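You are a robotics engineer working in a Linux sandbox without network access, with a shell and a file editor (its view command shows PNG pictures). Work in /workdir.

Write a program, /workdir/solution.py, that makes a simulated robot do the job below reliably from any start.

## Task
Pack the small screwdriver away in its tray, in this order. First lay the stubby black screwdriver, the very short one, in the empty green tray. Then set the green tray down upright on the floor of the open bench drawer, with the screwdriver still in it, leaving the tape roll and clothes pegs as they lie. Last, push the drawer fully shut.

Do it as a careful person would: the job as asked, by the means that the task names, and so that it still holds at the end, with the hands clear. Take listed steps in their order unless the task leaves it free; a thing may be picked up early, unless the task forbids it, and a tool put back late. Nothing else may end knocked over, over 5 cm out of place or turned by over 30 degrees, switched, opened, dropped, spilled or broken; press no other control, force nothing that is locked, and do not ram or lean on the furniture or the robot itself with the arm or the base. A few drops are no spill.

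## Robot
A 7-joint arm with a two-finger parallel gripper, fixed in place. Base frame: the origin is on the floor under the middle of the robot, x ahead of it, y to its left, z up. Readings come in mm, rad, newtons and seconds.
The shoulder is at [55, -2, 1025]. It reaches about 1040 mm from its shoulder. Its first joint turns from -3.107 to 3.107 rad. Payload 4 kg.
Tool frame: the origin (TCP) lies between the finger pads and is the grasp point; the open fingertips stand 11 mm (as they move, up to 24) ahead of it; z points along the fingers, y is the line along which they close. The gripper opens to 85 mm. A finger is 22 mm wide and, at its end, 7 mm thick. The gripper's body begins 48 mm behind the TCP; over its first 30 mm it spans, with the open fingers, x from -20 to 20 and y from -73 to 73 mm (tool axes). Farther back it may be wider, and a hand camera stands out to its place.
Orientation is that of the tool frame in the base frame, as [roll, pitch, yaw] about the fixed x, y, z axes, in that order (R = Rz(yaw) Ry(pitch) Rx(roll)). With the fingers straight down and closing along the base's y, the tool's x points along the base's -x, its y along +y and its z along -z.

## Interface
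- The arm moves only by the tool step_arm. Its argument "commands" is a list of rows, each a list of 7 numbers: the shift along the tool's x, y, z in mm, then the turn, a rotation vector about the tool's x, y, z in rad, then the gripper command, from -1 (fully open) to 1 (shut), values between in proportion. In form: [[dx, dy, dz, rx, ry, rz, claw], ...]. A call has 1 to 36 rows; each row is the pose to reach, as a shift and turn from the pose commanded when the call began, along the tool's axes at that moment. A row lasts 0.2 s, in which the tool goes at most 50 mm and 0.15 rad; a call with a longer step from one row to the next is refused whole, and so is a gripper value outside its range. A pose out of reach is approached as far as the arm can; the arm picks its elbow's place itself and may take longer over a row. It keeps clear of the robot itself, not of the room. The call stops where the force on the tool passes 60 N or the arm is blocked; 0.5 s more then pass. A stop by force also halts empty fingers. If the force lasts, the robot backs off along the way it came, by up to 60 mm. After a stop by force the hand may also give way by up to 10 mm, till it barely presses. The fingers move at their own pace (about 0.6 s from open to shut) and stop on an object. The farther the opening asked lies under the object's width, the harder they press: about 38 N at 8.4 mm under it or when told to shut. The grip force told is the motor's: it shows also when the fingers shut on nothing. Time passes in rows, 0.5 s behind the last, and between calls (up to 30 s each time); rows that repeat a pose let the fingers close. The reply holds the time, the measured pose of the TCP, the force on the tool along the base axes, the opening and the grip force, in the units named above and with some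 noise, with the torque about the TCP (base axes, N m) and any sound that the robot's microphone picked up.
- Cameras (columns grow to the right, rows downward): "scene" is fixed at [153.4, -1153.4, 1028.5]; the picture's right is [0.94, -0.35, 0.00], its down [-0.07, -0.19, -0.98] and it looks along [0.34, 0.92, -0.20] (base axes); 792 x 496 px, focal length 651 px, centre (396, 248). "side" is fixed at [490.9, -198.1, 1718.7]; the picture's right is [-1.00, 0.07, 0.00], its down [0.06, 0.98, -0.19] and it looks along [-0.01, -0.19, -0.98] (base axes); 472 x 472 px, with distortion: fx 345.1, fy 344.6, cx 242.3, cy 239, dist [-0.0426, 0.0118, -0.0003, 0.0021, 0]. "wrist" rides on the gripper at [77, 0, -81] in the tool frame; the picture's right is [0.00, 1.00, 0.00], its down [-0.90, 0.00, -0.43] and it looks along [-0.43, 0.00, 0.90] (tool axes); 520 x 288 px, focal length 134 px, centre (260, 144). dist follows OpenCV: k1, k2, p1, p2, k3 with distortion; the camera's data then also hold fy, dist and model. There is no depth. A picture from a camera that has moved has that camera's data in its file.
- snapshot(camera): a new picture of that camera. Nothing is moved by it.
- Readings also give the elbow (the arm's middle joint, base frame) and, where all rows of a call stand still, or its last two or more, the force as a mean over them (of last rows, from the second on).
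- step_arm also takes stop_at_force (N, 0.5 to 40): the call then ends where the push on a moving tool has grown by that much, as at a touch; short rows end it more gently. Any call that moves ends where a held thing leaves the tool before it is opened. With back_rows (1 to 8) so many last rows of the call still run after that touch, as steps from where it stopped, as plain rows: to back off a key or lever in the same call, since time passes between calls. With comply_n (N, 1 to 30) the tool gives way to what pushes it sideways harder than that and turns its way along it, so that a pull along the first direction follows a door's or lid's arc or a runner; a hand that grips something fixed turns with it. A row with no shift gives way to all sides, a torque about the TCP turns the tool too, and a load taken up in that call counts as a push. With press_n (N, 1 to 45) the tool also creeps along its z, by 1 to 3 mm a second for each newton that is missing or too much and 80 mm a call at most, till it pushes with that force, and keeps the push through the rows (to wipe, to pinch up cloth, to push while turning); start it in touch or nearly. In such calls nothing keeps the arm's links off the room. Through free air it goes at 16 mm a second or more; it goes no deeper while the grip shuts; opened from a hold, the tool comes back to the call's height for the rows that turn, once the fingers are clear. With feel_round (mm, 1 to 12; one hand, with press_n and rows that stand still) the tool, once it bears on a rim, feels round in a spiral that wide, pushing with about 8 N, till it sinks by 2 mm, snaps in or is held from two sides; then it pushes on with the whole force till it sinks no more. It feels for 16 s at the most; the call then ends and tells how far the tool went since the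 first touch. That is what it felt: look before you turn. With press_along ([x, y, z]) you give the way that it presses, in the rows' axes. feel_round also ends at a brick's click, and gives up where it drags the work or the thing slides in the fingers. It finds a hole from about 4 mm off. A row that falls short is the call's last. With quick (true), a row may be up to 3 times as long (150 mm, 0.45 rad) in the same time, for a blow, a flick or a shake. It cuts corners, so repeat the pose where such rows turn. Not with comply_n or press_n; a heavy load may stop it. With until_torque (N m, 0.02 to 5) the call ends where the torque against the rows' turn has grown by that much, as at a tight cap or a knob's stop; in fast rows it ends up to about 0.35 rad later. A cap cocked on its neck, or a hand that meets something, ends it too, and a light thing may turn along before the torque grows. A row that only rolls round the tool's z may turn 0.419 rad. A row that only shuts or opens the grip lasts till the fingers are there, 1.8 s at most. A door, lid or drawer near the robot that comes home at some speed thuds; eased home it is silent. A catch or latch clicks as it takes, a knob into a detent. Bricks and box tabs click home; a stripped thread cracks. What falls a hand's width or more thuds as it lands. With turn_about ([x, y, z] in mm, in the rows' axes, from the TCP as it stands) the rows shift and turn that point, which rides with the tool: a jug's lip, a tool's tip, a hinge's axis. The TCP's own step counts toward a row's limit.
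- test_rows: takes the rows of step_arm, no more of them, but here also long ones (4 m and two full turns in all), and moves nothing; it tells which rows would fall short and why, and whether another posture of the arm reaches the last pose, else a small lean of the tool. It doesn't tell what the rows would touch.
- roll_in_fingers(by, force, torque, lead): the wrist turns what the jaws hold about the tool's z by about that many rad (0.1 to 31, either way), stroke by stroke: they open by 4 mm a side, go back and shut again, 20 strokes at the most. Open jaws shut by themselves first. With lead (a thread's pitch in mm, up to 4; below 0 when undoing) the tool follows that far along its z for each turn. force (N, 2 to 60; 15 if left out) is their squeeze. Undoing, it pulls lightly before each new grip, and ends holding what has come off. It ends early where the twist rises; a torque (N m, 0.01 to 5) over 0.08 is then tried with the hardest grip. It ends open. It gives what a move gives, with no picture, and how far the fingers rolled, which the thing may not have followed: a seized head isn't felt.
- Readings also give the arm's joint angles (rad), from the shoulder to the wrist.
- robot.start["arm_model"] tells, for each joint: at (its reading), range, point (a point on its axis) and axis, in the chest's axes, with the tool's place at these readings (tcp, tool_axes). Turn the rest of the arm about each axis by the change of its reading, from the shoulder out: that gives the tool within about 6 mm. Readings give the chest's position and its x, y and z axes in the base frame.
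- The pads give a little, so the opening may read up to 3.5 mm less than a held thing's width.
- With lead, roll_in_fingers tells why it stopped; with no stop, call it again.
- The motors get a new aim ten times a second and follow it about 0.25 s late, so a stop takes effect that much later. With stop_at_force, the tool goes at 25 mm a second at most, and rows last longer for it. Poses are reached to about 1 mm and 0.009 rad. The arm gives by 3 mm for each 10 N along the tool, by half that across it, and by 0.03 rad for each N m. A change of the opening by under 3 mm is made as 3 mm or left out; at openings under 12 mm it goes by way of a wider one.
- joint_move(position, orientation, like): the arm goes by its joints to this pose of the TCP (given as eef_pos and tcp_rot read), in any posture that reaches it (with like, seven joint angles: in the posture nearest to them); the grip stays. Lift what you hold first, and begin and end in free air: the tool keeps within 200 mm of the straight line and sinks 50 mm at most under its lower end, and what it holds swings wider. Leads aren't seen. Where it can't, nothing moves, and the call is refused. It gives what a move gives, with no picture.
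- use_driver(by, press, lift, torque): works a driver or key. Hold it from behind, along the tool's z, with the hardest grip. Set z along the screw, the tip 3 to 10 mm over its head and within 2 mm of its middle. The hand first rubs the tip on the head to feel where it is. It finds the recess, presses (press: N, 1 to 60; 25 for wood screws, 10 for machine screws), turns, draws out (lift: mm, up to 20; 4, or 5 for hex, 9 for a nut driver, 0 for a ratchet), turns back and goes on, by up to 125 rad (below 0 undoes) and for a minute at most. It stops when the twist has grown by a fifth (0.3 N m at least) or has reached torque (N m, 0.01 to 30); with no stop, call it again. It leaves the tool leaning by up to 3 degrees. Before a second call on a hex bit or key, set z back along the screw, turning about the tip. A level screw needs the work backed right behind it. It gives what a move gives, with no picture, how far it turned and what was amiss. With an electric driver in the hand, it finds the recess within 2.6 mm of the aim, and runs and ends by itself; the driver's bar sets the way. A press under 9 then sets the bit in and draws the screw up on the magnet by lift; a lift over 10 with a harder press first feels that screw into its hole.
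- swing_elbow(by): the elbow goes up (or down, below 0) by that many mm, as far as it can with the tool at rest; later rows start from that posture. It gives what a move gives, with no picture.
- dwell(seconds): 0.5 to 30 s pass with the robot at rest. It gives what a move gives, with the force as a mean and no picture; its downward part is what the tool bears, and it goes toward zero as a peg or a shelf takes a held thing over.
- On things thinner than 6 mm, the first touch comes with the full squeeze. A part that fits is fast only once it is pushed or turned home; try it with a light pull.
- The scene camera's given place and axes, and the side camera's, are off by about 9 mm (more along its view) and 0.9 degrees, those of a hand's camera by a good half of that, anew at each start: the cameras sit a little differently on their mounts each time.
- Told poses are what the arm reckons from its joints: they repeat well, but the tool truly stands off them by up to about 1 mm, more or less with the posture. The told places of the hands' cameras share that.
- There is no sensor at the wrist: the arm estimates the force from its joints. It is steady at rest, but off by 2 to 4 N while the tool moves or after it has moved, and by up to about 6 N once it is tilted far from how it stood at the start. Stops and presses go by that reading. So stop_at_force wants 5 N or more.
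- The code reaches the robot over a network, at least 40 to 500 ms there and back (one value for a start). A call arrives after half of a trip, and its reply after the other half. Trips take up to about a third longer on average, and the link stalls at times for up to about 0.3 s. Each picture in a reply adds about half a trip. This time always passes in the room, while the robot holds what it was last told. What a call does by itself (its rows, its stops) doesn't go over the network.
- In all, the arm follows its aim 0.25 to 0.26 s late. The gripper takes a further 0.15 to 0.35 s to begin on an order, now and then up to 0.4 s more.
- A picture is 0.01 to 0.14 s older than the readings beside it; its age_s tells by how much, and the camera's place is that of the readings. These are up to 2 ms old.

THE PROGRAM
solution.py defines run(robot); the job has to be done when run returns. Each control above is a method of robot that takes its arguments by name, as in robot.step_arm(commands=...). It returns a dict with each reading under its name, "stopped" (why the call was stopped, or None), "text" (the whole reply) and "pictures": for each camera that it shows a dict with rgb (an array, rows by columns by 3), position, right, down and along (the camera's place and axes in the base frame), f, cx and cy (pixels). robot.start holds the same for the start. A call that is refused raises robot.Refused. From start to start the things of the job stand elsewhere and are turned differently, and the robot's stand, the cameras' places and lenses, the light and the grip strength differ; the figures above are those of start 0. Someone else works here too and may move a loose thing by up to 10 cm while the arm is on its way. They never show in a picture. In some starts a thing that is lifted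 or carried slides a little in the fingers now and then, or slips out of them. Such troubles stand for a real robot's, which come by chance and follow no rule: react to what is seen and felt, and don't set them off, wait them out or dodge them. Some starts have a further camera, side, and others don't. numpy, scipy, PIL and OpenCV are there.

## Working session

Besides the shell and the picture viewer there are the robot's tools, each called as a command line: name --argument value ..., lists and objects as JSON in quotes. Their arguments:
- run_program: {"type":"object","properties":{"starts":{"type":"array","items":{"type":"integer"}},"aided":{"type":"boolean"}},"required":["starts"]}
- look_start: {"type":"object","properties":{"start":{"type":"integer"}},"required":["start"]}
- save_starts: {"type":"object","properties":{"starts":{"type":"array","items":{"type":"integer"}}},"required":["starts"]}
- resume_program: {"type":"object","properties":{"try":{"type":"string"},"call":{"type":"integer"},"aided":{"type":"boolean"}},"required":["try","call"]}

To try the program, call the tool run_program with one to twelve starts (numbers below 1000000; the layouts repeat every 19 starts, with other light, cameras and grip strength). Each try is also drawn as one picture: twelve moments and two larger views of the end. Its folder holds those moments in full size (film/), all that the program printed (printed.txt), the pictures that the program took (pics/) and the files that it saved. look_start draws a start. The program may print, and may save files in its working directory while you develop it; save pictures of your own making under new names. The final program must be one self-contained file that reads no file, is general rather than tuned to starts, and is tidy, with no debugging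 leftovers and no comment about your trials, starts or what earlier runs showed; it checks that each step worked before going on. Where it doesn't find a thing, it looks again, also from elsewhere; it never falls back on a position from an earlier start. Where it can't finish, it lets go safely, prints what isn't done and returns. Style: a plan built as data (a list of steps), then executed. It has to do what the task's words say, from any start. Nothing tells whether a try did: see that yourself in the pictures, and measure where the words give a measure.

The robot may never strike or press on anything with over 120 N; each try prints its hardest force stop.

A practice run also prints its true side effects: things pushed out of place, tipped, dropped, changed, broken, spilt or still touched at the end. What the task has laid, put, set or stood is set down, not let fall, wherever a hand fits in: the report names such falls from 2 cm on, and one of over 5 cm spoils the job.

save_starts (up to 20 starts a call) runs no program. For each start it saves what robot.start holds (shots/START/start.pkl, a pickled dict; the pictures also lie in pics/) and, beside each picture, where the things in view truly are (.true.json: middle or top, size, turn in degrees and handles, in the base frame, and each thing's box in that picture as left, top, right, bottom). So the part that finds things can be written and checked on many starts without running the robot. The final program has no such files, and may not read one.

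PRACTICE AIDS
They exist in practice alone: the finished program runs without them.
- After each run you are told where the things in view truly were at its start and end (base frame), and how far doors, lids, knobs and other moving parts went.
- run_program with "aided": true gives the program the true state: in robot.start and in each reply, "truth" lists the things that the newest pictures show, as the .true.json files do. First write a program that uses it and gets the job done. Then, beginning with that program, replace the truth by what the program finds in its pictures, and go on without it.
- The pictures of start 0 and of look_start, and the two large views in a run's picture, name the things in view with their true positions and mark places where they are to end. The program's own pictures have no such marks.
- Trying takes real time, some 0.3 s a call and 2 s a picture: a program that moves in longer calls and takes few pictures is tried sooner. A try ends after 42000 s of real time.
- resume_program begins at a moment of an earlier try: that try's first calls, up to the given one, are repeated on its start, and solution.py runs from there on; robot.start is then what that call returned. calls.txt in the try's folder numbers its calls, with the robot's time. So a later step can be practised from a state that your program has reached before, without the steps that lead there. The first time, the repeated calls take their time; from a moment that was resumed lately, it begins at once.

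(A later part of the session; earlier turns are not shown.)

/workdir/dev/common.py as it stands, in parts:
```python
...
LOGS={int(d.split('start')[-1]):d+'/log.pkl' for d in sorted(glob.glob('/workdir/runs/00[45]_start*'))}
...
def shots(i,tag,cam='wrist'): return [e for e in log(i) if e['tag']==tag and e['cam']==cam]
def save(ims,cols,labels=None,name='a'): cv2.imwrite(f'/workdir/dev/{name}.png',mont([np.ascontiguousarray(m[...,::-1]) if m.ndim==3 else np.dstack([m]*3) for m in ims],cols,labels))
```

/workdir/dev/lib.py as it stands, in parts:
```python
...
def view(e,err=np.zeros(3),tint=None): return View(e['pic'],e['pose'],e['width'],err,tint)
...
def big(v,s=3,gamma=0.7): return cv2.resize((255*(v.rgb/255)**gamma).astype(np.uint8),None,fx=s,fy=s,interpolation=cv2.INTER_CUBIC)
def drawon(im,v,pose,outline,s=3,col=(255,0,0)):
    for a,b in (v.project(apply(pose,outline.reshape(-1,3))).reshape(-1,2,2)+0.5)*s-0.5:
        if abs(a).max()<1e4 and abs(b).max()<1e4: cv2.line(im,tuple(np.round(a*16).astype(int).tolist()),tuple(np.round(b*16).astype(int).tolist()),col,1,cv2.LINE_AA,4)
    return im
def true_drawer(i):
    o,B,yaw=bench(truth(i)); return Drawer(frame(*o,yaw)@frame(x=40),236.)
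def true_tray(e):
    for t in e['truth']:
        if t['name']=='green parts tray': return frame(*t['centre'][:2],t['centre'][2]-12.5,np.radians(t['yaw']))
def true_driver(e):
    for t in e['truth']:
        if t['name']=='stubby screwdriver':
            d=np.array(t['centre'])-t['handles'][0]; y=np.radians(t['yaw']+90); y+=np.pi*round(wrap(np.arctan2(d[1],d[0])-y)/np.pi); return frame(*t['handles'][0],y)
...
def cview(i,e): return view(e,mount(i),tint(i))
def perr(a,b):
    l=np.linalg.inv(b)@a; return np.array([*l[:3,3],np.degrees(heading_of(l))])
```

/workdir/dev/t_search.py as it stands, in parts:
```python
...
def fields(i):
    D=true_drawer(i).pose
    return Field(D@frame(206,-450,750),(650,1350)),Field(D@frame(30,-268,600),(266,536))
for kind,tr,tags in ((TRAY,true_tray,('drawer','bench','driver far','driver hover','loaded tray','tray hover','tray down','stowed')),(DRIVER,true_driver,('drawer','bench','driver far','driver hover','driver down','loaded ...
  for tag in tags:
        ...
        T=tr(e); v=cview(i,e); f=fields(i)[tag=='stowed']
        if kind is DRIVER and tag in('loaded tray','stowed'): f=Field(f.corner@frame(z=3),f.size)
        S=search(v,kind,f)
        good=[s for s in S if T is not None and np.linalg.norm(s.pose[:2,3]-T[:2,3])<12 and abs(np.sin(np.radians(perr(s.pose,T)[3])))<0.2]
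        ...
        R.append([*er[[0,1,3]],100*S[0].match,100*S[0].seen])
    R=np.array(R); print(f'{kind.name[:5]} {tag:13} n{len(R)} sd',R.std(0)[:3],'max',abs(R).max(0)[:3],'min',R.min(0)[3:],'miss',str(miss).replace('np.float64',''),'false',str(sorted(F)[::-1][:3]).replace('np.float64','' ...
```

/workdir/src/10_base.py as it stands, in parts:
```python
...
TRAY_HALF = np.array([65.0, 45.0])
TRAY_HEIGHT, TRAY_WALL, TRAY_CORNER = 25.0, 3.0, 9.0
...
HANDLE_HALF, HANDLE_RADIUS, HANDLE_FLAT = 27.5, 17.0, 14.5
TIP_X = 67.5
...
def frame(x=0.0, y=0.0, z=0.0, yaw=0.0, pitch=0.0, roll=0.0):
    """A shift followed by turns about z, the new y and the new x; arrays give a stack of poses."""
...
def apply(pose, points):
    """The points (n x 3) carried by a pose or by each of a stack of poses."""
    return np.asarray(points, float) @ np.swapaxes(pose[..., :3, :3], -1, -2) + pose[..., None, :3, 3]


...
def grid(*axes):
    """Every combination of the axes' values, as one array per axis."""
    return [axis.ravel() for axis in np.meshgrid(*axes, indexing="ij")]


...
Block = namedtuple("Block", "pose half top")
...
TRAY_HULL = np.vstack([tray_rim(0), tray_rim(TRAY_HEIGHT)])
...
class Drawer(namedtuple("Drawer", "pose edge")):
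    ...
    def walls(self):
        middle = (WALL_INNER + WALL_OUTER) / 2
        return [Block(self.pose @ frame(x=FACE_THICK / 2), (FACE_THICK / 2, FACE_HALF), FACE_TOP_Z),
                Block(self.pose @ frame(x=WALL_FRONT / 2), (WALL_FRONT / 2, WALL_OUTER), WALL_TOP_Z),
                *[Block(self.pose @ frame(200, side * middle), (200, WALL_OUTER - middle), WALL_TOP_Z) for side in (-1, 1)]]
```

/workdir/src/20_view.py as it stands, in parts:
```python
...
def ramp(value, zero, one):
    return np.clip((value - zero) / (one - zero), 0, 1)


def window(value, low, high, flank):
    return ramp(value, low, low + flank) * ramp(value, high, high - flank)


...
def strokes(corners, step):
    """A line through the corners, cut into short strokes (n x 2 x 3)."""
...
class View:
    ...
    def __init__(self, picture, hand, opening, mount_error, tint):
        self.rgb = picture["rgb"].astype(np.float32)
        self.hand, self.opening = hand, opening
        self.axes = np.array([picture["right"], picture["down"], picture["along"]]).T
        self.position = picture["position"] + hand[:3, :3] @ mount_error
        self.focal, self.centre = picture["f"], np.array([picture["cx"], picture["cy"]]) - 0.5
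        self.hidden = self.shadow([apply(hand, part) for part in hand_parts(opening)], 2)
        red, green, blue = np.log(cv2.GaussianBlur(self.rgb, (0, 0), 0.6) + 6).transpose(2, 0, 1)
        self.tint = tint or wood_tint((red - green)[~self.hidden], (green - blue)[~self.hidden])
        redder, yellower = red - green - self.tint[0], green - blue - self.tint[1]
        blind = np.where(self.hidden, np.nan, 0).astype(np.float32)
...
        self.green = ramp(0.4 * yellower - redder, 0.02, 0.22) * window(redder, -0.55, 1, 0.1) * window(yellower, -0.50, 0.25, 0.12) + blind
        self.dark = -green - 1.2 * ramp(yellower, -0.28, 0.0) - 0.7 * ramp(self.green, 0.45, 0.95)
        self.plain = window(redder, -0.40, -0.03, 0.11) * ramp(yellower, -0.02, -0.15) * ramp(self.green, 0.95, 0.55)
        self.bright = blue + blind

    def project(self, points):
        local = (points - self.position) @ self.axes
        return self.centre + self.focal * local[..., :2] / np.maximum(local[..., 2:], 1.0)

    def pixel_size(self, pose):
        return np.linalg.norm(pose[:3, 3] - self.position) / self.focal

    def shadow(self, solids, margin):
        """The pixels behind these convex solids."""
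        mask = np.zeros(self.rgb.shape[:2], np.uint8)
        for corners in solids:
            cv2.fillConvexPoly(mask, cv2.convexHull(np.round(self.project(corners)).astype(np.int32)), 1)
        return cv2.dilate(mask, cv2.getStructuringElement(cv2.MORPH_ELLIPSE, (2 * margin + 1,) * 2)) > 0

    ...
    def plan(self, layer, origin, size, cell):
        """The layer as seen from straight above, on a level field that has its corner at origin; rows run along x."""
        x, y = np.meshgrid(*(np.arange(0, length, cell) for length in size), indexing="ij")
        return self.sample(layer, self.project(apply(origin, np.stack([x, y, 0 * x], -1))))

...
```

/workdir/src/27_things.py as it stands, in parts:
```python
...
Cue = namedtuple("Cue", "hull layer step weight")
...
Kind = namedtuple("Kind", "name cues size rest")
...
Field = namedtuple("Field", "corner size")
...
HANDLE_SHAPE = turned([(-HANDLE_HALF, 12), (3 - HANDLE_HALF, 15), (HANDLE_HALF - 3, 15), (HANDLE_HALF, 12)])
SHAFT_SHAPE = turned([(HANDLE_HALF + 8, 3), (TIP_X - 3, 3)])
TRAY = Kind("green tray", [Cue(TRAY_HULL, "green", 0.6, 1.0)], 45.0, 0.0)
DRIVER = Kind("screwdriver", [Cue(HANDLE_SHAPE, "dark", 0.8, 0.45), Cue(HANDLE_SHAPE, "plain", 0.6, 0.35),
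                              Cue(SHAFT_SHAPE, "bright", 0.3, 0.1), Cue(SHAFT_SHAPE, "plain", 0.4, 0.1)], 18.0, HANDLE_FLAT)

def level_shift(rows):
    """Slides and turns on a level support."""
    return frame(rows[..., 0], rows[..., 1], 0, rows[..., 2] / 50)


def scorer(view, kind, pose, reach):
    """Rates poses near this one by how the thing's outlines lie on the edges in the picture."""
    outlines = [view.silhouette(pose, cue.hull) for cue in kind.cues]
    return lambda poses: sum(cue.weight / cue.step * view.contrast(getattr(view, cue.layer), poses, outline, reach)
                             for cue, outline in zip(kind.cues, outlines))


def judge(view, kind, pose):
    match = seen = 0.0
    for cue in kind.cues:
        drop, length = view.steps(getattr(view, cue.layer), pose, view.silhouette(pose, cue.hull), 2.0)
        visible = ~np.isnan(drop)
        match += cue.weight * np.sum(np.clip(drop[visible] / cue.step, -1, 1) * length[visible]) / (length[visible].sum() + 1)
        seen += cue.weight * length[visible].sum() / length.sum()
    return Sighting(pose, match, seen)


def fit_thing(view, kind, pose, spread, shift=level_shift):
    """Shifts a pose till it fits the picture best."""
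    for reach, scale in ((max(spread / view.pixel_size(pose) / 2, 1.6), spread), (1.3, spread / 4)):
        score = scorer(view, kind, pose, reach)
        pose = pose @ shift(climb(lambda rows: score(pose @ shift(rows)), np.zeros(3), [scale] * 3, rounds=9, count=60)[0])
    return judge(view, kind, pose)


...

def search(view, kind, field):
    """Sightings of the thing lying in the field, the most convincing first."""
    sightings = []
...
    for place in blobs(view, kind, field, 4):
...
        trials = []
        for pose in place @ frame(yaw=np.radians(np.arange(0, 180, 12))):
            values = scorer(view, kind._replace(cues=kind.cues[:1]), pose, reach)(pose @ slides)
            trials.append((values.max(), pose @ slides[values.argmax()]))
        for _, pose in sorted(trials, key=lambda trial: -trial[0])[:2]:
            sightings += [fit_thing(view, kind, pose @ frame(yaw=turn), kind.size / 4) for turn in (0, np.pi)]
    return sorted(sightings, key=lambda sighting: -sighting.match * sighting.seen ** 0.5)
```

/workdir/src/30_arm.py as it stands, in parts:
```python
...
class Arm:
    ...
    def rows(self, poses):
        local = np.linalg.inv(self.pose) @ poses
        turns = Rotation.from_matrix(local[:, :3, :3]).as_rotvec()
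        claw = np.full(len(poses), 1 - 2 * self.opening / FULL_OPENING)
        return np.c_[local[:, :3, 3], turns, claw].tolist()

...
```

View /workdir/dev/a.png

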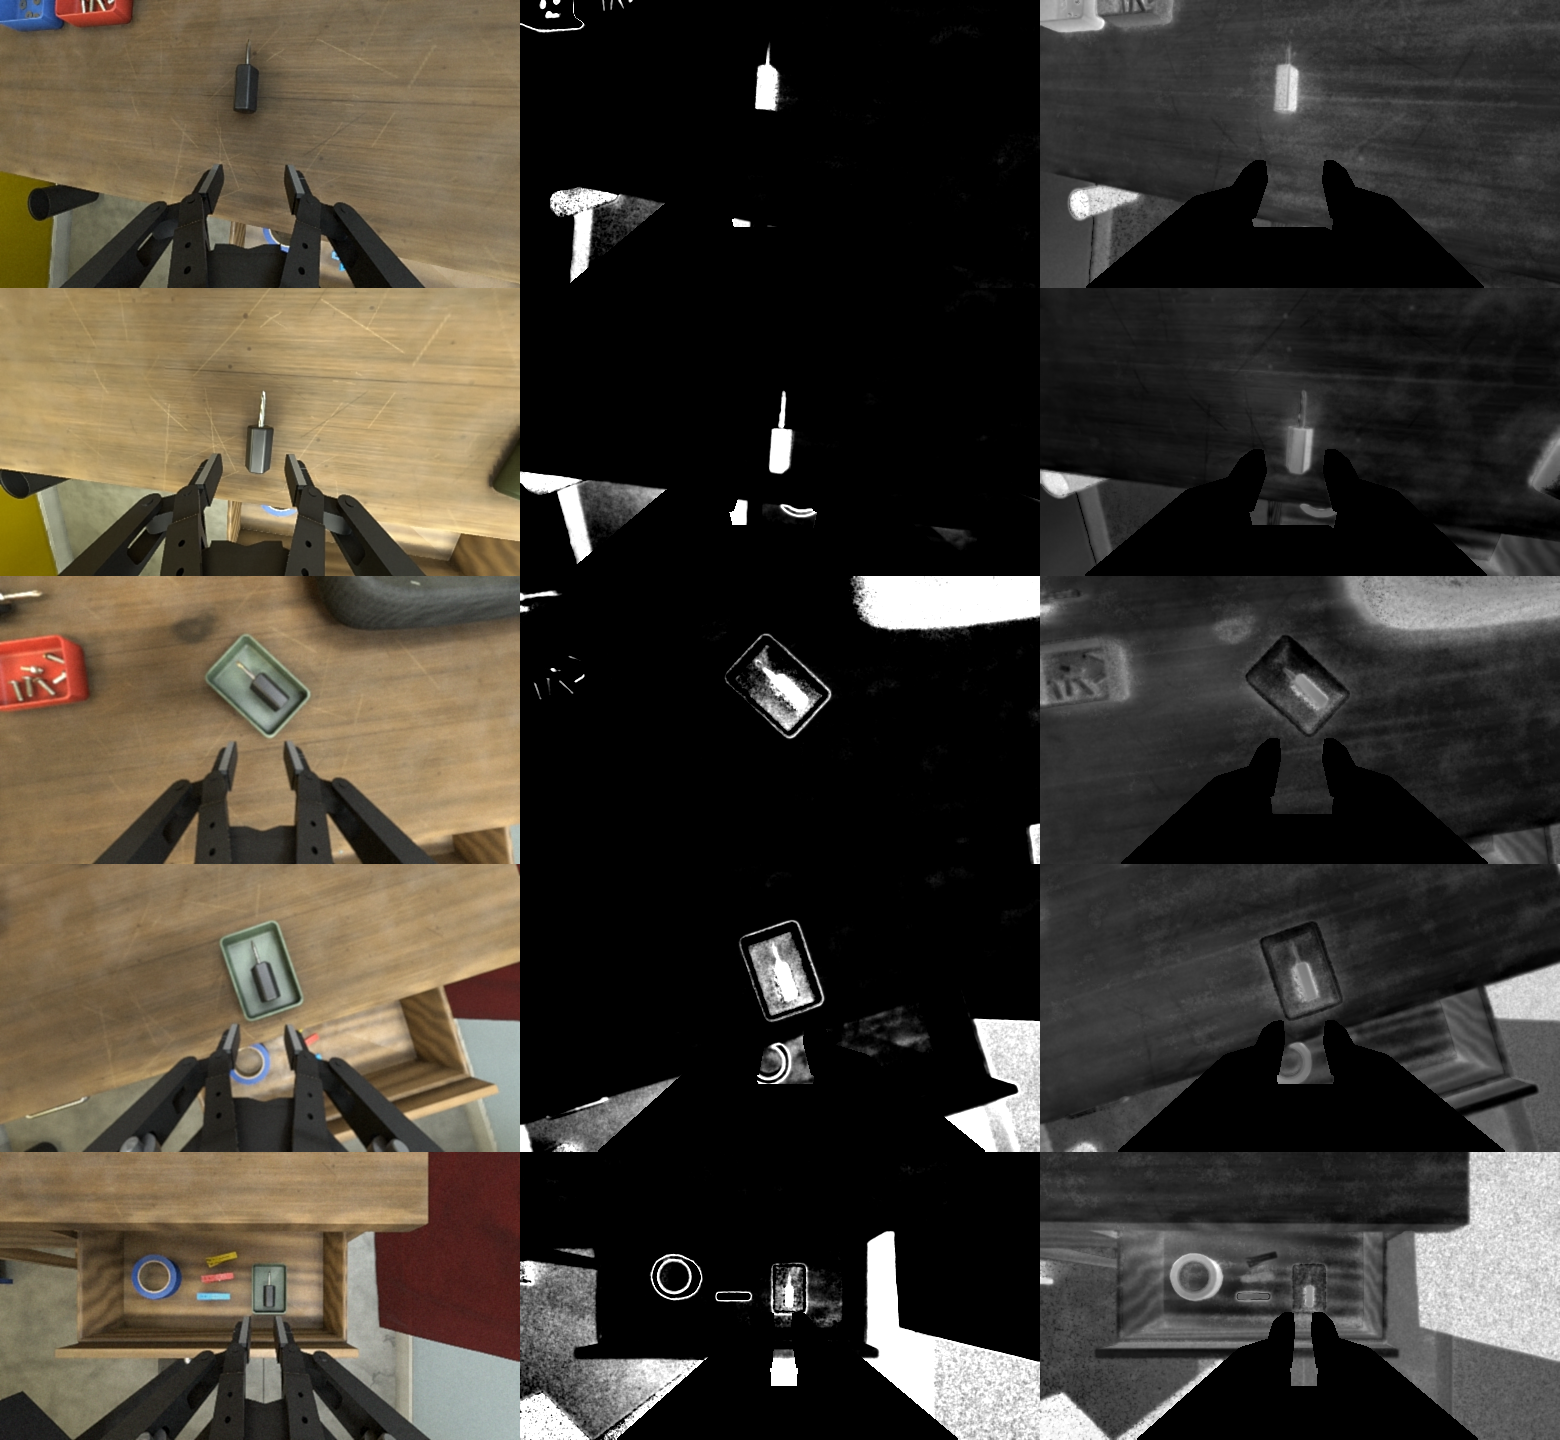

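```bash
cd /workdir && python - <<'E'
s=open('src/20_view.py').read()
a=s.index("        self.wood ="); b=s.index("    def project")
s=s[:a]+'''        greenness = 0.4 * yellower - redder + blind
        self.wood = window(redder, -0.14, 0.28, 0.13) * window(yellower, -0.28, 0.50, 0.10) + blind
        self.green = ramp(greenness, 0.02, 0.22) * window(redder, -0.55, 1, 0.1) * window(yellower, -0.50, 0.25, 0.12)
        self.grey = window(redder, -0.40, -0.03, 0.11) * ramp(yellower, -0.02, -0.18) * ramp(greenness, 0.24, 0.16)
        self.ungreen = ramp(greenness, 0.24, 0.04)
        self.dark, self.bright = blind - green, blind + blue

'''+s[b:]
open('src/20_view.py','w').write(s)
s=open('src/27_things.py').read()
a=s.index("DRIVER = Kind"); b=s.index("def level_shift")
s=s[:a]+'''DRIVER = Kind("screwdriver", [Cue(HANDLE_SHAPE, "grey", 0.7, 0.45), Cue(HANDLE_SHAPE, "dark", 0.5, 0.35),
                              Cue(SHAFT_SHAPE, "grey", 0.4, 0.1), Cue(SHAFT_SHAPE, "bright", 0.3, 0.1)], 18.0, HANDLE_FLAT)
PACKED = Kind("screwdriver", [Cue(HANDLE_SHAPE, "ungreen", 0.35, 0.35), Cue(HANDLE_SHAPE, "dark", 0.45, 0.45),
                              Cue(SHAFT_SHAPE, "ungreen", 0.25, 0.1), Cue(SHAFT_SHAPE, "bright", 0.25, 0.1)], 18.0, HANDLE_FLAT)


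'''+s[b:]
open('src/27_things.py','w').write(s)
s=open('dev/t_search.py').read()
s=s.replace("frame(206,-450,750)","frame(236,-450,750)").replace("'driver down','loaded tray','stowed'))):","'driver down','loaded tray','stowed')),(PACKED,true_driver,('loaded tray','tray hover','stowed','bench'))):")
s=s.replace("        if kind is DRIVER and tag in('loaded tray','stowed'): f=Field(f.corner@frame(z=3),f.size)\n","        if kind is PACKED: f=Field(true_tray(e)@frame(-60,-40,3),(120,80))\n")
s=s.replace("R=np.array(R);","R=np.array(R or [[0]*5]);").replace("((TRAY,true_tray,('drawer','bench','driver far','driver hover','loaded tray','tray hover','tray down','stowed')),","(")
open('dev/t_search.py','w').write(s)
E
cd dev; python t_search.py
```

```text
screw drawer        n14 sd [2.5 2.  0.9] max [5.6 4.1 2.5] min [70.8 98.6] miss [] false [((0.24), 18, (1.0)), ((0.23), 3, (0.96)), ((0.19), 8, (0.7))] 0.39
screw bench         n14 sd [1.4 1.9 0.5] max [4.3 4.8 1.4] min [ 82.6 100. ] miss [] false [((0.46), 3, (0.58)), ((0.44), 8, (0.67)), ((0.44), 5, (0.68))] 0.38
screw driver far    n14 sd [1.2 1.2 0.3] max [3.2 2.6 1.6] min [ 67.1 100. ] miss [] false [((0.28), 7, (0.62)), ((0.27), 12, (0.77)), ((0.27), 1, (0.63))] 0.42
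screw driver hover  n20 sd [0.9 1.  0.7] max [2.1 1.9 2.5] min [56.3 73. ] miss [(7, (0.2))] false [((0.52), 6, (1.0)), ((0.45), 18, (0.97)), ((0.37), 6, (1.0))] 0.64
screw driver down   n14 sd [0.9 0.8 0.4] max [2.1 1.6 2.1] min [ 61.7 100. ] miss [] false [((0.35), 6, (0.49)), ((0.23), 5, (0.44)), ((0.22), 3, (0.3))] 0.38
screw loaded tray   n1 sd [0. 0. 0.] max [4.7 0.7 3.3] min [ 39.8 100. ] miss [(1, (1.0)), (2, (1.0)), (3, (1.0)), (4, (1.0)), (5, (1.0)), (6, (1.0)), (7, (1.0)), (8, (1.0)), (10, (1.0)), (11, (1.0)), (12, (1.0)), (18, (1.0))] false [((0.36), 11, (0.58)), ((0.36), 6, (0.53)), ((0.35), 7, (0.55))] 0.41
screw stowed        n2 sd [0.4 2.5 0.9] max [2.9 3.7 1. ] min [ 47.7 100. ] miss [(2, (1.0)), (3, (1.0)), (4, (1.0)), (5, (1.0)), (6, (1.0)), (8, (0.77)), (9, (1.0)), (10, (0.89)), (11, (1.0)), (12, (1.0)), (18, (1.0))] false [((0.27), 6, (1.0)), ((0.27), 3, (1.0)), ((0.26), 18, (1.0))] 0.34
screw loaded tray   n13 sd [ 1.3  0.9 48. ] max [  3.3   2.  179.4] min [ 38.5 100. ] miss [] false [] 0.12
screw tray hover    n10 sd [1.4 1.1 0.7] max [2.4 2.2 1.6] min [68.5 52. ] miss [(8, (0.09)), (10, (0.51)), (11, (0.57))] false [((0.27), 9, (0.6)), ((0.24), 12, (0.71)), ((0.23), 11, (0.88))] 0.13
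screw stowed        n13 sd [ 2.   1.  47.9] max [  3.5   3.1 179.8] min [52.4 60.9] miss [] false [((0.29), 8, (1.0))] 0.09
screw bench         n1 sd [0. 0. 0.] max [0 0 0] min [0 0] miss [(0, (1.0)), (1, (1.0)), (2, (1.0)), (3, (1.0)), (4, (1.0)), (5, (1.0)), (6, (1.0)), (7, (1.0)), (8, (1.0)), (9, (1.0)), (10, (1.0)), (11, (1.0)), (12, (1.0)), (18, (1.0))] false [((0.32), 8, (1.0)), ((0.2), 18, (1.0)), ((0.06), 3, (1.0))] 0.03
```

```bash
cd /workdir && sed -i 's/view.silhouette(pose, cue.hull), 2.0)/view.silhouette(pose, cue.hull), max(3.2 \/ view.pixel_size(pose), 1.8))/' src/27_things.py && cd dev && python -c "
from lib import *
for kind,tags in ((DRIVER,('driver far','driver hover','driver down')),(PACKED,('loaded tray','tray hover','stowed'))):
  for tag in tags:
    R=[]
    for i in sorted(LOGS)[1:]:
        e=shots(i,tag)[-1]; v=cview(i,e); T=true_driver(e)
        if T is None: continue
        s=fit_thing(v,kind,T,3.); f=fit_thing(v,kind,T@frame(yaw=np.pi),3.)
        R.append([s.match,f.match]+[judge(v,kind._replace(cues=[c._replace(weight=1)]),s.pose).match for c in kind.cues])
    print(tag); print((100*np.array(R).T).round().astype(int))
"
```

```text
driver far
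[[72 76 72 68 74 84 72 73 71 75 79 67 75]
 [55 60 54 55 59 65 54 54 54 58 62 54 58]
 [65 74 57 62 69 93 62 64 63 66 75 60 60]
 [77 78 81 79 81 65 74 74 76 81 78 77 83]
 [80 74 88 64 63 93 92 87 80 88 90 62 89]
 [79 78 97 57 82 97 94 95 80 85 97 68 97]]
driver hover
[[71 75 73 66 74 78 71 72 72 70 68 69 69]
 [52 56 55 48 56 60 55 54 54 50 49 50 49]
 [58 63 60 50 62 82 58 60 58 62 60 54 51]
 [75 80 79 74 79 63 76 76 80 68 65 77 79]
 [90 93 92 88 94 92 92 92 92 90 93 91 93]
 [91 95 93 89 95 92 94 93 93 89 94 90 96]]
driver down
[[70 74 74 64 69 79 72 72 74 70 66 66 70]
 [50 56 57 47 51 62 51 53 56 47 48 46 49]
 [57 64 62 47 67 94 61 62 59 61 61 49 49]
 [75 79 78 70 61 53 73 74 81 70 57 73 82]
 [91 94 95 90 89 90 93 93 93 91 93 92 92]
 [92 88 96 92 83 92 94 94 96 93 91 94 93]]
loaded tray
[[ 70  78  83  73  77  79  55  55  76  59  38  57  80]
 [ 51  57  68  57  58  66  40  49  63  52  40  48  62]
 [ 51  75  81  59  66  63  22  37  73  46   3  36  72]
 [ 78  75  90  83  84  91  73  82  85  84  90  82  87]
 [ 92  92  93  87  92  84  94  61  92  50  12  64  91]
 [ 77  89  42  59  73  69  55 -12  29  -2 -46  15  64]]
tray hover
[[87 88 85 78 81 70 85  9 78 74 70 72 77]
 [68 73 66 58 64 52 67  0 61 49 58 63 60]
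 [77 91 82 44 69 60 66  0 67 36 43 36 74]
 [92 85 85 97 88 69 98  0 86 97 95 91 78]
 [94 91 87 95 94 94 91 92 81 92 86 90 96]
 [94 93 97 98 78 89 90 -3 77 88 32 94 67]]
stowed
[[70 72 63 66 72 77 67 58 66 66 59 70 53]
 [53 57 51 55 52 53 54 46 54 56 45 45 41]
 [60 54 57 62 45 65 34 10 46 43 26 53 25]
 [78 83 74 80 85 81 88 94 87 89 85 82 78]
 [87 88 87 59 92 91 91 83 77 89 82 80 77]
 [54 74 11 29 82 93 67 34 31 20 36 61 16]]
```

```bash
cd /workdir && python - <<'E'
s=open('src/20_view.py').read()
s=s.replace("        self.dark, self.bright = blind - green, blind + blue\n","        self.dark = blind - green\n        self.thin = blind + np.abs(blue - np.log(cv2.medianBlur(picture[\"rgb\"][..., 2].copy(), 17) + np.float32(6)))\n")
s=s.replace("ramp(yellower, -0.02, -0.18)","ramp(yellower, -0.01, -0.14)")
open('src/20_view.py','w').write(s)
s=open('src/27_things.py').read()
a=s.index("DRIVER = Kind"); b=s.index("def level_shift")
s=s[:a]+'''DRIVER = Kind("screwdriver", [Cue(HANDLE_SHAPE, "grey", 0.5, 0.4), Cue(HANDLE_SHAPE, "dark", 0.4, 0.35),
                              Cue(SHAFT_SHAPE, "grey", 0.4, 0.13), Cue(SHAFT_SHAPE, "thin", 0.25, 0.12)], 18.0, HANDLE_FLAT)
PACKED = Kind("screwdriver", [Cue(HANDLE_SHAPE, "dark", 0.4, 0.6), Cue(HANDLE_SHAPE, "ungreen", 0.3, 0.2),
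                              Cue(SHAFT_SHAPE, "ungreen", 0.2, 0.1), Cue(SHAFT_SHAPE, "thin", 0.15, 0.1)], 18.0, HANDLE_FLAT)


'''+s[b:]
open('src/27_things.py','w').write(s)
E
cd dev; sed -i "s/'driver down','loaded tray','stowed')),(PACKED/'driver down')),(PACKED/; s/'stowed','bench'))):/'stowed','bench','driver far','driver hover'))):/; s/        if kind is PACKED: f=/        if kind is PACKED and true_tray(e) is None: continue\n        if kind is PACKED: f=/" t_search.py; python t_search.py | cut -c1-330
```

```text
screw drawer        n14 sd [2.5 2.  0.9] max [6.3 4.2 2.4] min [68.5 97.6] miss [] false [((0.26), 18, (1.0)), ((0.25), 3, (0.99)), ((0.24), 6, (0.33))] 0.41
screw bench         n14 sd [1.4 1.9 0.4] max [4.3 4.8 1.2] min [ 87.1 100. ] miss [] false [((0.44), 5, (0.71)), ((0.43), 3, (0.58)), ((0.42), 8, (0.7))] 0.39
screw driver far    n14 sd [1.2 1.3 0.4] max [3.3 2.3 1.4] min [ 69.2 100. ] miss [] false [((0.29), 2, (1.0)), ((0.27), 12, (0.78)), ((0.27), 7, (0.6))] 0.43
screw driver hover  n20 sd [0.9 0.9 0.9] max [2.2 1.9 2.3] min [63.2 74.7] miss [(7, (0.23))] false [((0.55), 6, (1.0)), ((0.46), 18, (0.87)), ((0.4), 0, (0.57))] 0.64
screw driver down   n14 sd [0.9 0.9 0.6] max [2.1 1.7 1.9] min [ 65.9 100. ] miss [] false [((0.33), 6, (0.5)), ((0.24), 3, (0.3)), ((0.23), 5, (0.49))] 0.41
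screw loaded tray   n12 sd [ 1.2  0.8 66.8] max [  3.3   1.6 179.3] min [48.  98.2] miss [(2, (1.0))] false [((0.55), 1, (1.0)), ((0.51), 2, (1.0)), ((0.33), 7, (1.0))] 0.37
screw tray hover    n9 sd [1.  0.9 0.7] max [1.8 1.4 1.8] min [73.5 52.4] miss [(1, (0.53)), (2, (0.57)), (8, (0.08)), (9, (0.58))] false [((0.42), 1, (0.74)), ((0.39), 8, (0.67)), ((0.36), 2, (0.84))] 0.4
screw stowed        n13 sd [1.4 1.  0.8] max [3.1 3.1 1.3] min [63.5 80.5] miss [] false [((0.62), 4, (0.95)), ((0.31), 1, (1.0)), ((0.23), 8, (1.0))] 0.28
screw bench         n1 sd [0. 0. 0.] max [0 0 0] min [0 0] miss [(0, (1.0)), (1, (1.0)), (2, (1.0)), (3, (1.0)), (4, (1.0)), (5, (1.0)), (6, (1.0)), (7, (1.0)), (8, (1.0)), (9, (1.0)), (10, (1.0)), (11, (1.0)), (12, (1.0)), (18, (1.0))] false [((0.38), 7, (1.0)), ((0.35), 1, (1.0)), ((0.33), 18, (1.0))] 0.33
screw driver far    n1 sd [0. 0. 0.] max [0 0 0] min [0 0] miss [(0, (1.0)), (1, (1.0)), (2, (1.0)), (3, (1.0)), (4, (1.0)), (5, (1.0)), (6, (1.0)), (7, (1.0)), (8, (1.0)), (9, (1.0)), (10, (1.0)), (11, (1.0)), (12, (1.0)), (18, (1.0))] false [((0.37), 4, (1.0)), ((0.32), 12, (1.0)), ((0.28), 10, (1.0))] 0.26
screw driver hover  n1 sd [0. 0. 0.] max [0 0 0] min [0 0] miss [(0, (1.0)), (0, (1.0)), (1, (1.0)), (1, (1.0)), (2, (1.0)), (2, (1.0)), (3, (1.0)), (4, (1.0)), (5, (1.0)), (6, (1.0)), (6, (1.0)), (7, (0.2)), (7, (1.0)), (8, (0.73)), (8, (1.0)), (9, (1.0)), (10, (1.0)), (10, (1.0)), (11, (1.0)), (12, (1.0)), (18, (1.0))] false [
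```

```bash
cd /workdir && python - <<'E'
s=open('src/27_things.py').read()
a=s.index("def search(")
s=s[:a]+'''def search(view, kind, places):
    """Sightings of the thing lying, turned any way, near one of the places."""
    sightings = []
    slides = level_shift(np.column_stack(grid(*[np.linspace(-0.9, 0.9, 10) * kind.size] * 2, [0])))
    for place in places:
        reach = max(0.25 * kind.size / view.pixel_size(place), 1.6)
        trials = []
        for pose in place @ frame(yaw=np.radians(np.arange(0, 180, 12))):
            values = scorer(view, kind._replace(cues=kind.cues[:2]), pose, reach)(pose @ slides)
            trials.append((values.max(), pose @ slides[values.argmax()]))
        for _, pose in sorted(trials, key=lambda trial: -trial[0])[:2]:
            sightings += [fit_thing(view, kind, pose @ frame(yaw=turn), kind.size / 4) for turn in (0, np.pi)]
    return sightings


def merit(sighting):
    return sighting.match * sighting.seen ** 0.5


def lies_in(driver, tray):
    """Whether all of the screwdriver is within the tray's walls."""
    ends = apply(np.linalg.inv(tray) @ driver, [(-HANDLE_HALF, -10, 0), (-HANDLE_HALF, 10, 0), (TIP_X, 0, 0)])
    return bool((np.abs(ends[:, :2]) < TRAY_HALF + 1).all())


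def search_tray(view, tray):
    """The best sighting of the screwdriver in the tray."""
    places = tray @ frame(*grid((-28, 0, 28), (-12, 12)), TRAY_WALL + HANDLE_FLAT)
    return max(search(view, PACKED, places), key=lambda sighting: merit(sighting) + 0.15 * lies_in(sighting.pose, tray))


def fit_held(view, kind, grip):
    """Finds a held thing anew: between the pads it can slide and swing in their plane."""
    inverse = np.linalg.inv(grip)
    return fit_thing(view, kind, view.hand @ inverse, 5.0,
                     lambda rows: grip @ frame(rows[..., 0], 0, rows[..., 1], pitch=rows[..., 2] / 70) @ inverse)


def find_obstacles(view, field, height, known):
    """Blocks round everything in the field that is not bare wood or one of the known solids."""
    cell, origin = 4.0, field.corner @ frame(z=height / 2)
    layer = np.where(view.shadow(known, 5), np.nan, view.foreign).astype(np.float32)
    marked = cv2.morphologyEx((view.plan(layer, origin, field.size, cell) > 0.5).astype(np.uint8), cv2.MORPH_OPEN, np.ones((2, 2)))
    blocks = []
    for contour in cv2.findContours(marked, cv2.RETR_EXTERNAL, cv2.CHAIN_APPROX_SIMPLE)[0]:
        (column, row), (wide, long), angle = cv2.minAreaRect(contour)
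        if (wide + 1) * (long + 1) * cell ** 2 > 250:
            pose = field.corner @ frame(cell * row, cell * column, 0, -np.radians(angle))
            blocks.append(Block(pose, cell * (np.array([long, wide]) + 1) / 2, pose[2, 3] + height))
    return blocks
'''
open('src/27_things.py','w').write(s)
s=open('src/20_view.py').read()
s=s.replace("        self.dark = blind - green\n","        self.foreign = ramp(np.hypot(redder, np.minimum(yellower / 3, 0) + np.maximum(yellower - 0.3, 0)), 0.10, 0.20) + blind\n        self.dark = blind - green\n")
open('src/20_view.py','w').write(s)
E
cd dev && cat > t_held.py <<'E'
from lib import *
def centre(e,n):
    for t in e['truth']:
        if t['name']==n: return np.array(t['centre']),t['tilt']
for tag in ('loaded tray','tray hover','stowed','bench'):
    R=[]
    for i in sorted(LOGS)[1:]:
        e=shots(i,tag)[-1]; v=cview(i,e); T=true_driver(e)
        if T is None: continue
        s=search_tray(v,true_tray(e)); R.append([*perr(s.pose,T)[[0,1,3]].clip(-199,199),100*s.match,100*s.seen,lies_in(s.pose,true_tray(e))])
    print(tag); print(np.array(R).T.round().astype(int))
for kind,tr,g,tags,n,c in ((DRIVER,true_driver,'driver gripped',('driver lifted','driver over tray'),'stubby screwdriver',(20,0,0)),(TRAY,true_tray,'tray gripped',('tray lifted','tray over drawer','tray low'),'green parts tray',(0,0,12.5))):
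  for tag in tags:
    R=[]
    for i in sorted(LOGS)[1:]:
        e0=shots(i,g)[-1]; grip=np.linalg.inv(tr(e0))@e0['pose']
        e=shots(i,tag)[-1]; v=cview(i,e); s=fit_held(v,kind,grip); C,tilt=centre(e,n)
        R.append([*(apply(s.pose,[c])[0]-C),np.degrees(np.arccos(s.pose[2,2])),tilt%90,100*s.match,100*s.seen])
    print(tag); print(np.array(R).T.round().astype(int))
E
python t_held.py; python -c "
from lib import *
ims=[]
for i in (3,4,8,9,10,18):
  D=true_drawer(i).pose
  for tag,f,h in (('drawer',Field(D@frame(36,-262,600),(230,524)),26),('bench',Field(D@frame(250,-450,750),(650,1350)),85)):
    e=shots(i,tag)[0]; v=cview(i,e); im=big(v,1.5)
    K=[apply(true_tray(e),TRAY_HULL),apply(true_driver(e),np.vstack([HANDLE_SHAPE,SHAFT_SHAPE]))] if tag=='bench' else []
    for b in find_obstacles(v,f,h,K):
        drawon(im,v,b.pose,strokes([(x*b.half[0],y*b.half[1],h/2) for x,y in ((1,1),(1,-1),(-1,-1),(-1,1),(1,1))],20),1.5,(0,255,0))
    ims.append(im[:320])
save(ims,2)
"
```

```text
loaded tray
[[  1   1   1  -1   1   1   2   0   3   2   3   1  -1]
 [ -2  -2   0   0  -1   0  -1   0   0   1  -1   1  -1]
 [  0  -1   0   0   0   0   1   1   1   0   0   0  -1]
 [ 76  80  87  74  82  85  65  69  82  76  65  66  85]
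 [100 100 100 100 100 100 100 100 100 100 100 100 100]
 [  1   1   1   1   1   1   1   1   1   1   1   1   1]]
tray hover
[[   1    0    0    0    2    0    2   53    2    2    2    1   -1]
 [  -2   -2    0    0   -2    1   -1  -30    0    1    0    1    0]
 [   0   -1    0   -1   -1   -1    0 -179    1   -1   -1   -1   -1]
 [  86   94   86   88   86   74   91   22   88   77   83   83   77]
 [  52   57   90   54   74  100   60   60   58   52   58   70   96]
 [   1    1    1    1    1    1    1    1    1    1    1    1    1]]
stowed
[[  2   2   1   0   3   0   3   0  -1   0   3   0   3]
 [ -1   0   1   1   1   1   3   1   2   1   1   1  -1]
 [  1   0   0   0  -1  -1  -1  -1   1   0   0  -1   0]
 [ 75  81  68  74  80  83  79  70  76  80  72  78  64]
 [100 100 100 100 100 100 100  81 100  89 100 100 100]
 [  1   1   1   1   1   1   1   1   1   1   1   1   1]]
bench
[[  75   84   59   81  -16  170  118  147  199  -74  140   62   11]
 [-199 -179 -199  -97 -199 -199 -150 -176   37 -116 -199 -166 -199]
 [ 116  118   84  159   87  104  -43 -160  -43  106   27   88 -128]
 [   7   11   14   14   15   11   13   17   21   19   25   14    9]
 [ 100  100  100  100  100  100  100  100  100  100  100  100  100]
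 [   1    1    1    1    1    1    1    1    0    0    1    0    1]]
driver lifted
[[  0  -2  -1   0   0   0   0   0  -1  -3   1  -1  -1]
 [ -1  -2   0   1   0   1  -1   0   1  -2  -1   1   0]
 [  6 -10   1   7   2  -4   2   0  -4  -6   0  -2  -6]
 [ 12  11   4   9   3  10   7   0   0   2   1   1   7]
 [  0   0   0   0   0  89   1   0   0   0   0   0   0]
 [ 77  79  73  67  77  88  77  85  85  72  78  72  75]
 [ 64  62  64  62  66  66  62  62  63  62  65  62  62]]
driver over tray
[[-1 -1  0  1  0  1  0  0  0 -1  2 -5 -1]
 [ 0  1 -1  1  0  0  0 -2  1 -3  0 -5  0]
 [ 5 -5  4 13  2  1 -2 -2 -2 -4  4 -6  2]
 [14  5 10 16  0  8  0  0  9  2  8  6  9]
 [ 0  0  0  0  0 89  0  0  0  0  0  0  0]
 [84 75 67 57 67 80 78 75 43 80 30 60 70]
 [65 61 66 63 63 65 61 61 63 63 65 60 63]]
tray lifted
[[  1   0  -1  -1   4   2   1   0  -1   1   1   1   1]
 [  0   0   0   0  -2   0   1   0   0   2   0   1   0]
 [ -5  -4  -2  -4  -4  -1  -3  -2  -2   1   1  -1  -1]
 [  0   0   1   1   0   1   1   1   1   1   1   1   1]
 [  0   0   0   0   0   1   1   0   0   0   0   0   0]
 [100 100 100  99  79 100 100  99 100 100 100 100 100]
 [ 61  63  68  61  74  69  64  39  61  59  62  66  76]]
tray over drawer
[[ -1   1   0  -2   1   0   2   0   1   1   0   1   0]
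 [ -1  -1   0  -1   1   0   0   0   2   0  -1  -1   1]
 [ -4  -2  -1  -2  -2  -2  -3  -3  -3   0  -1   0  -2]
 [  2   1   1   2   1   0   1   1   0   2   1   3   3]
 [  0   1   1   0   0   1   0   0   0   1   0   1   4]
 [ 97  98  99  97  97 100  97  99  97  98  99  93  99]
 [ 60  63  68  60  71  69  65  39  61  59  62  66  74]]
tray low
[[  0   1   0  -1   2   2   1   1   2   0   1   0   0]
 [  0  -1  -1   0  -2   0   0   1   2   0  -1   0   0]
 [ -5  -4  -2  -5  -3  -2  -3  -2  -5   0  -1  -1  -2]
 [  0   0   0   0   0   0   0   1   3   0   0   1   4]
 [  0   0   0   0   0   1   0   0   1   0   1   1   4]
 [ 99 100 100 100  94 100 100  99  97 100 100 100 100]
 [ 61  64  70  61  73  69  64  39  62  59  62  67  74]]
```

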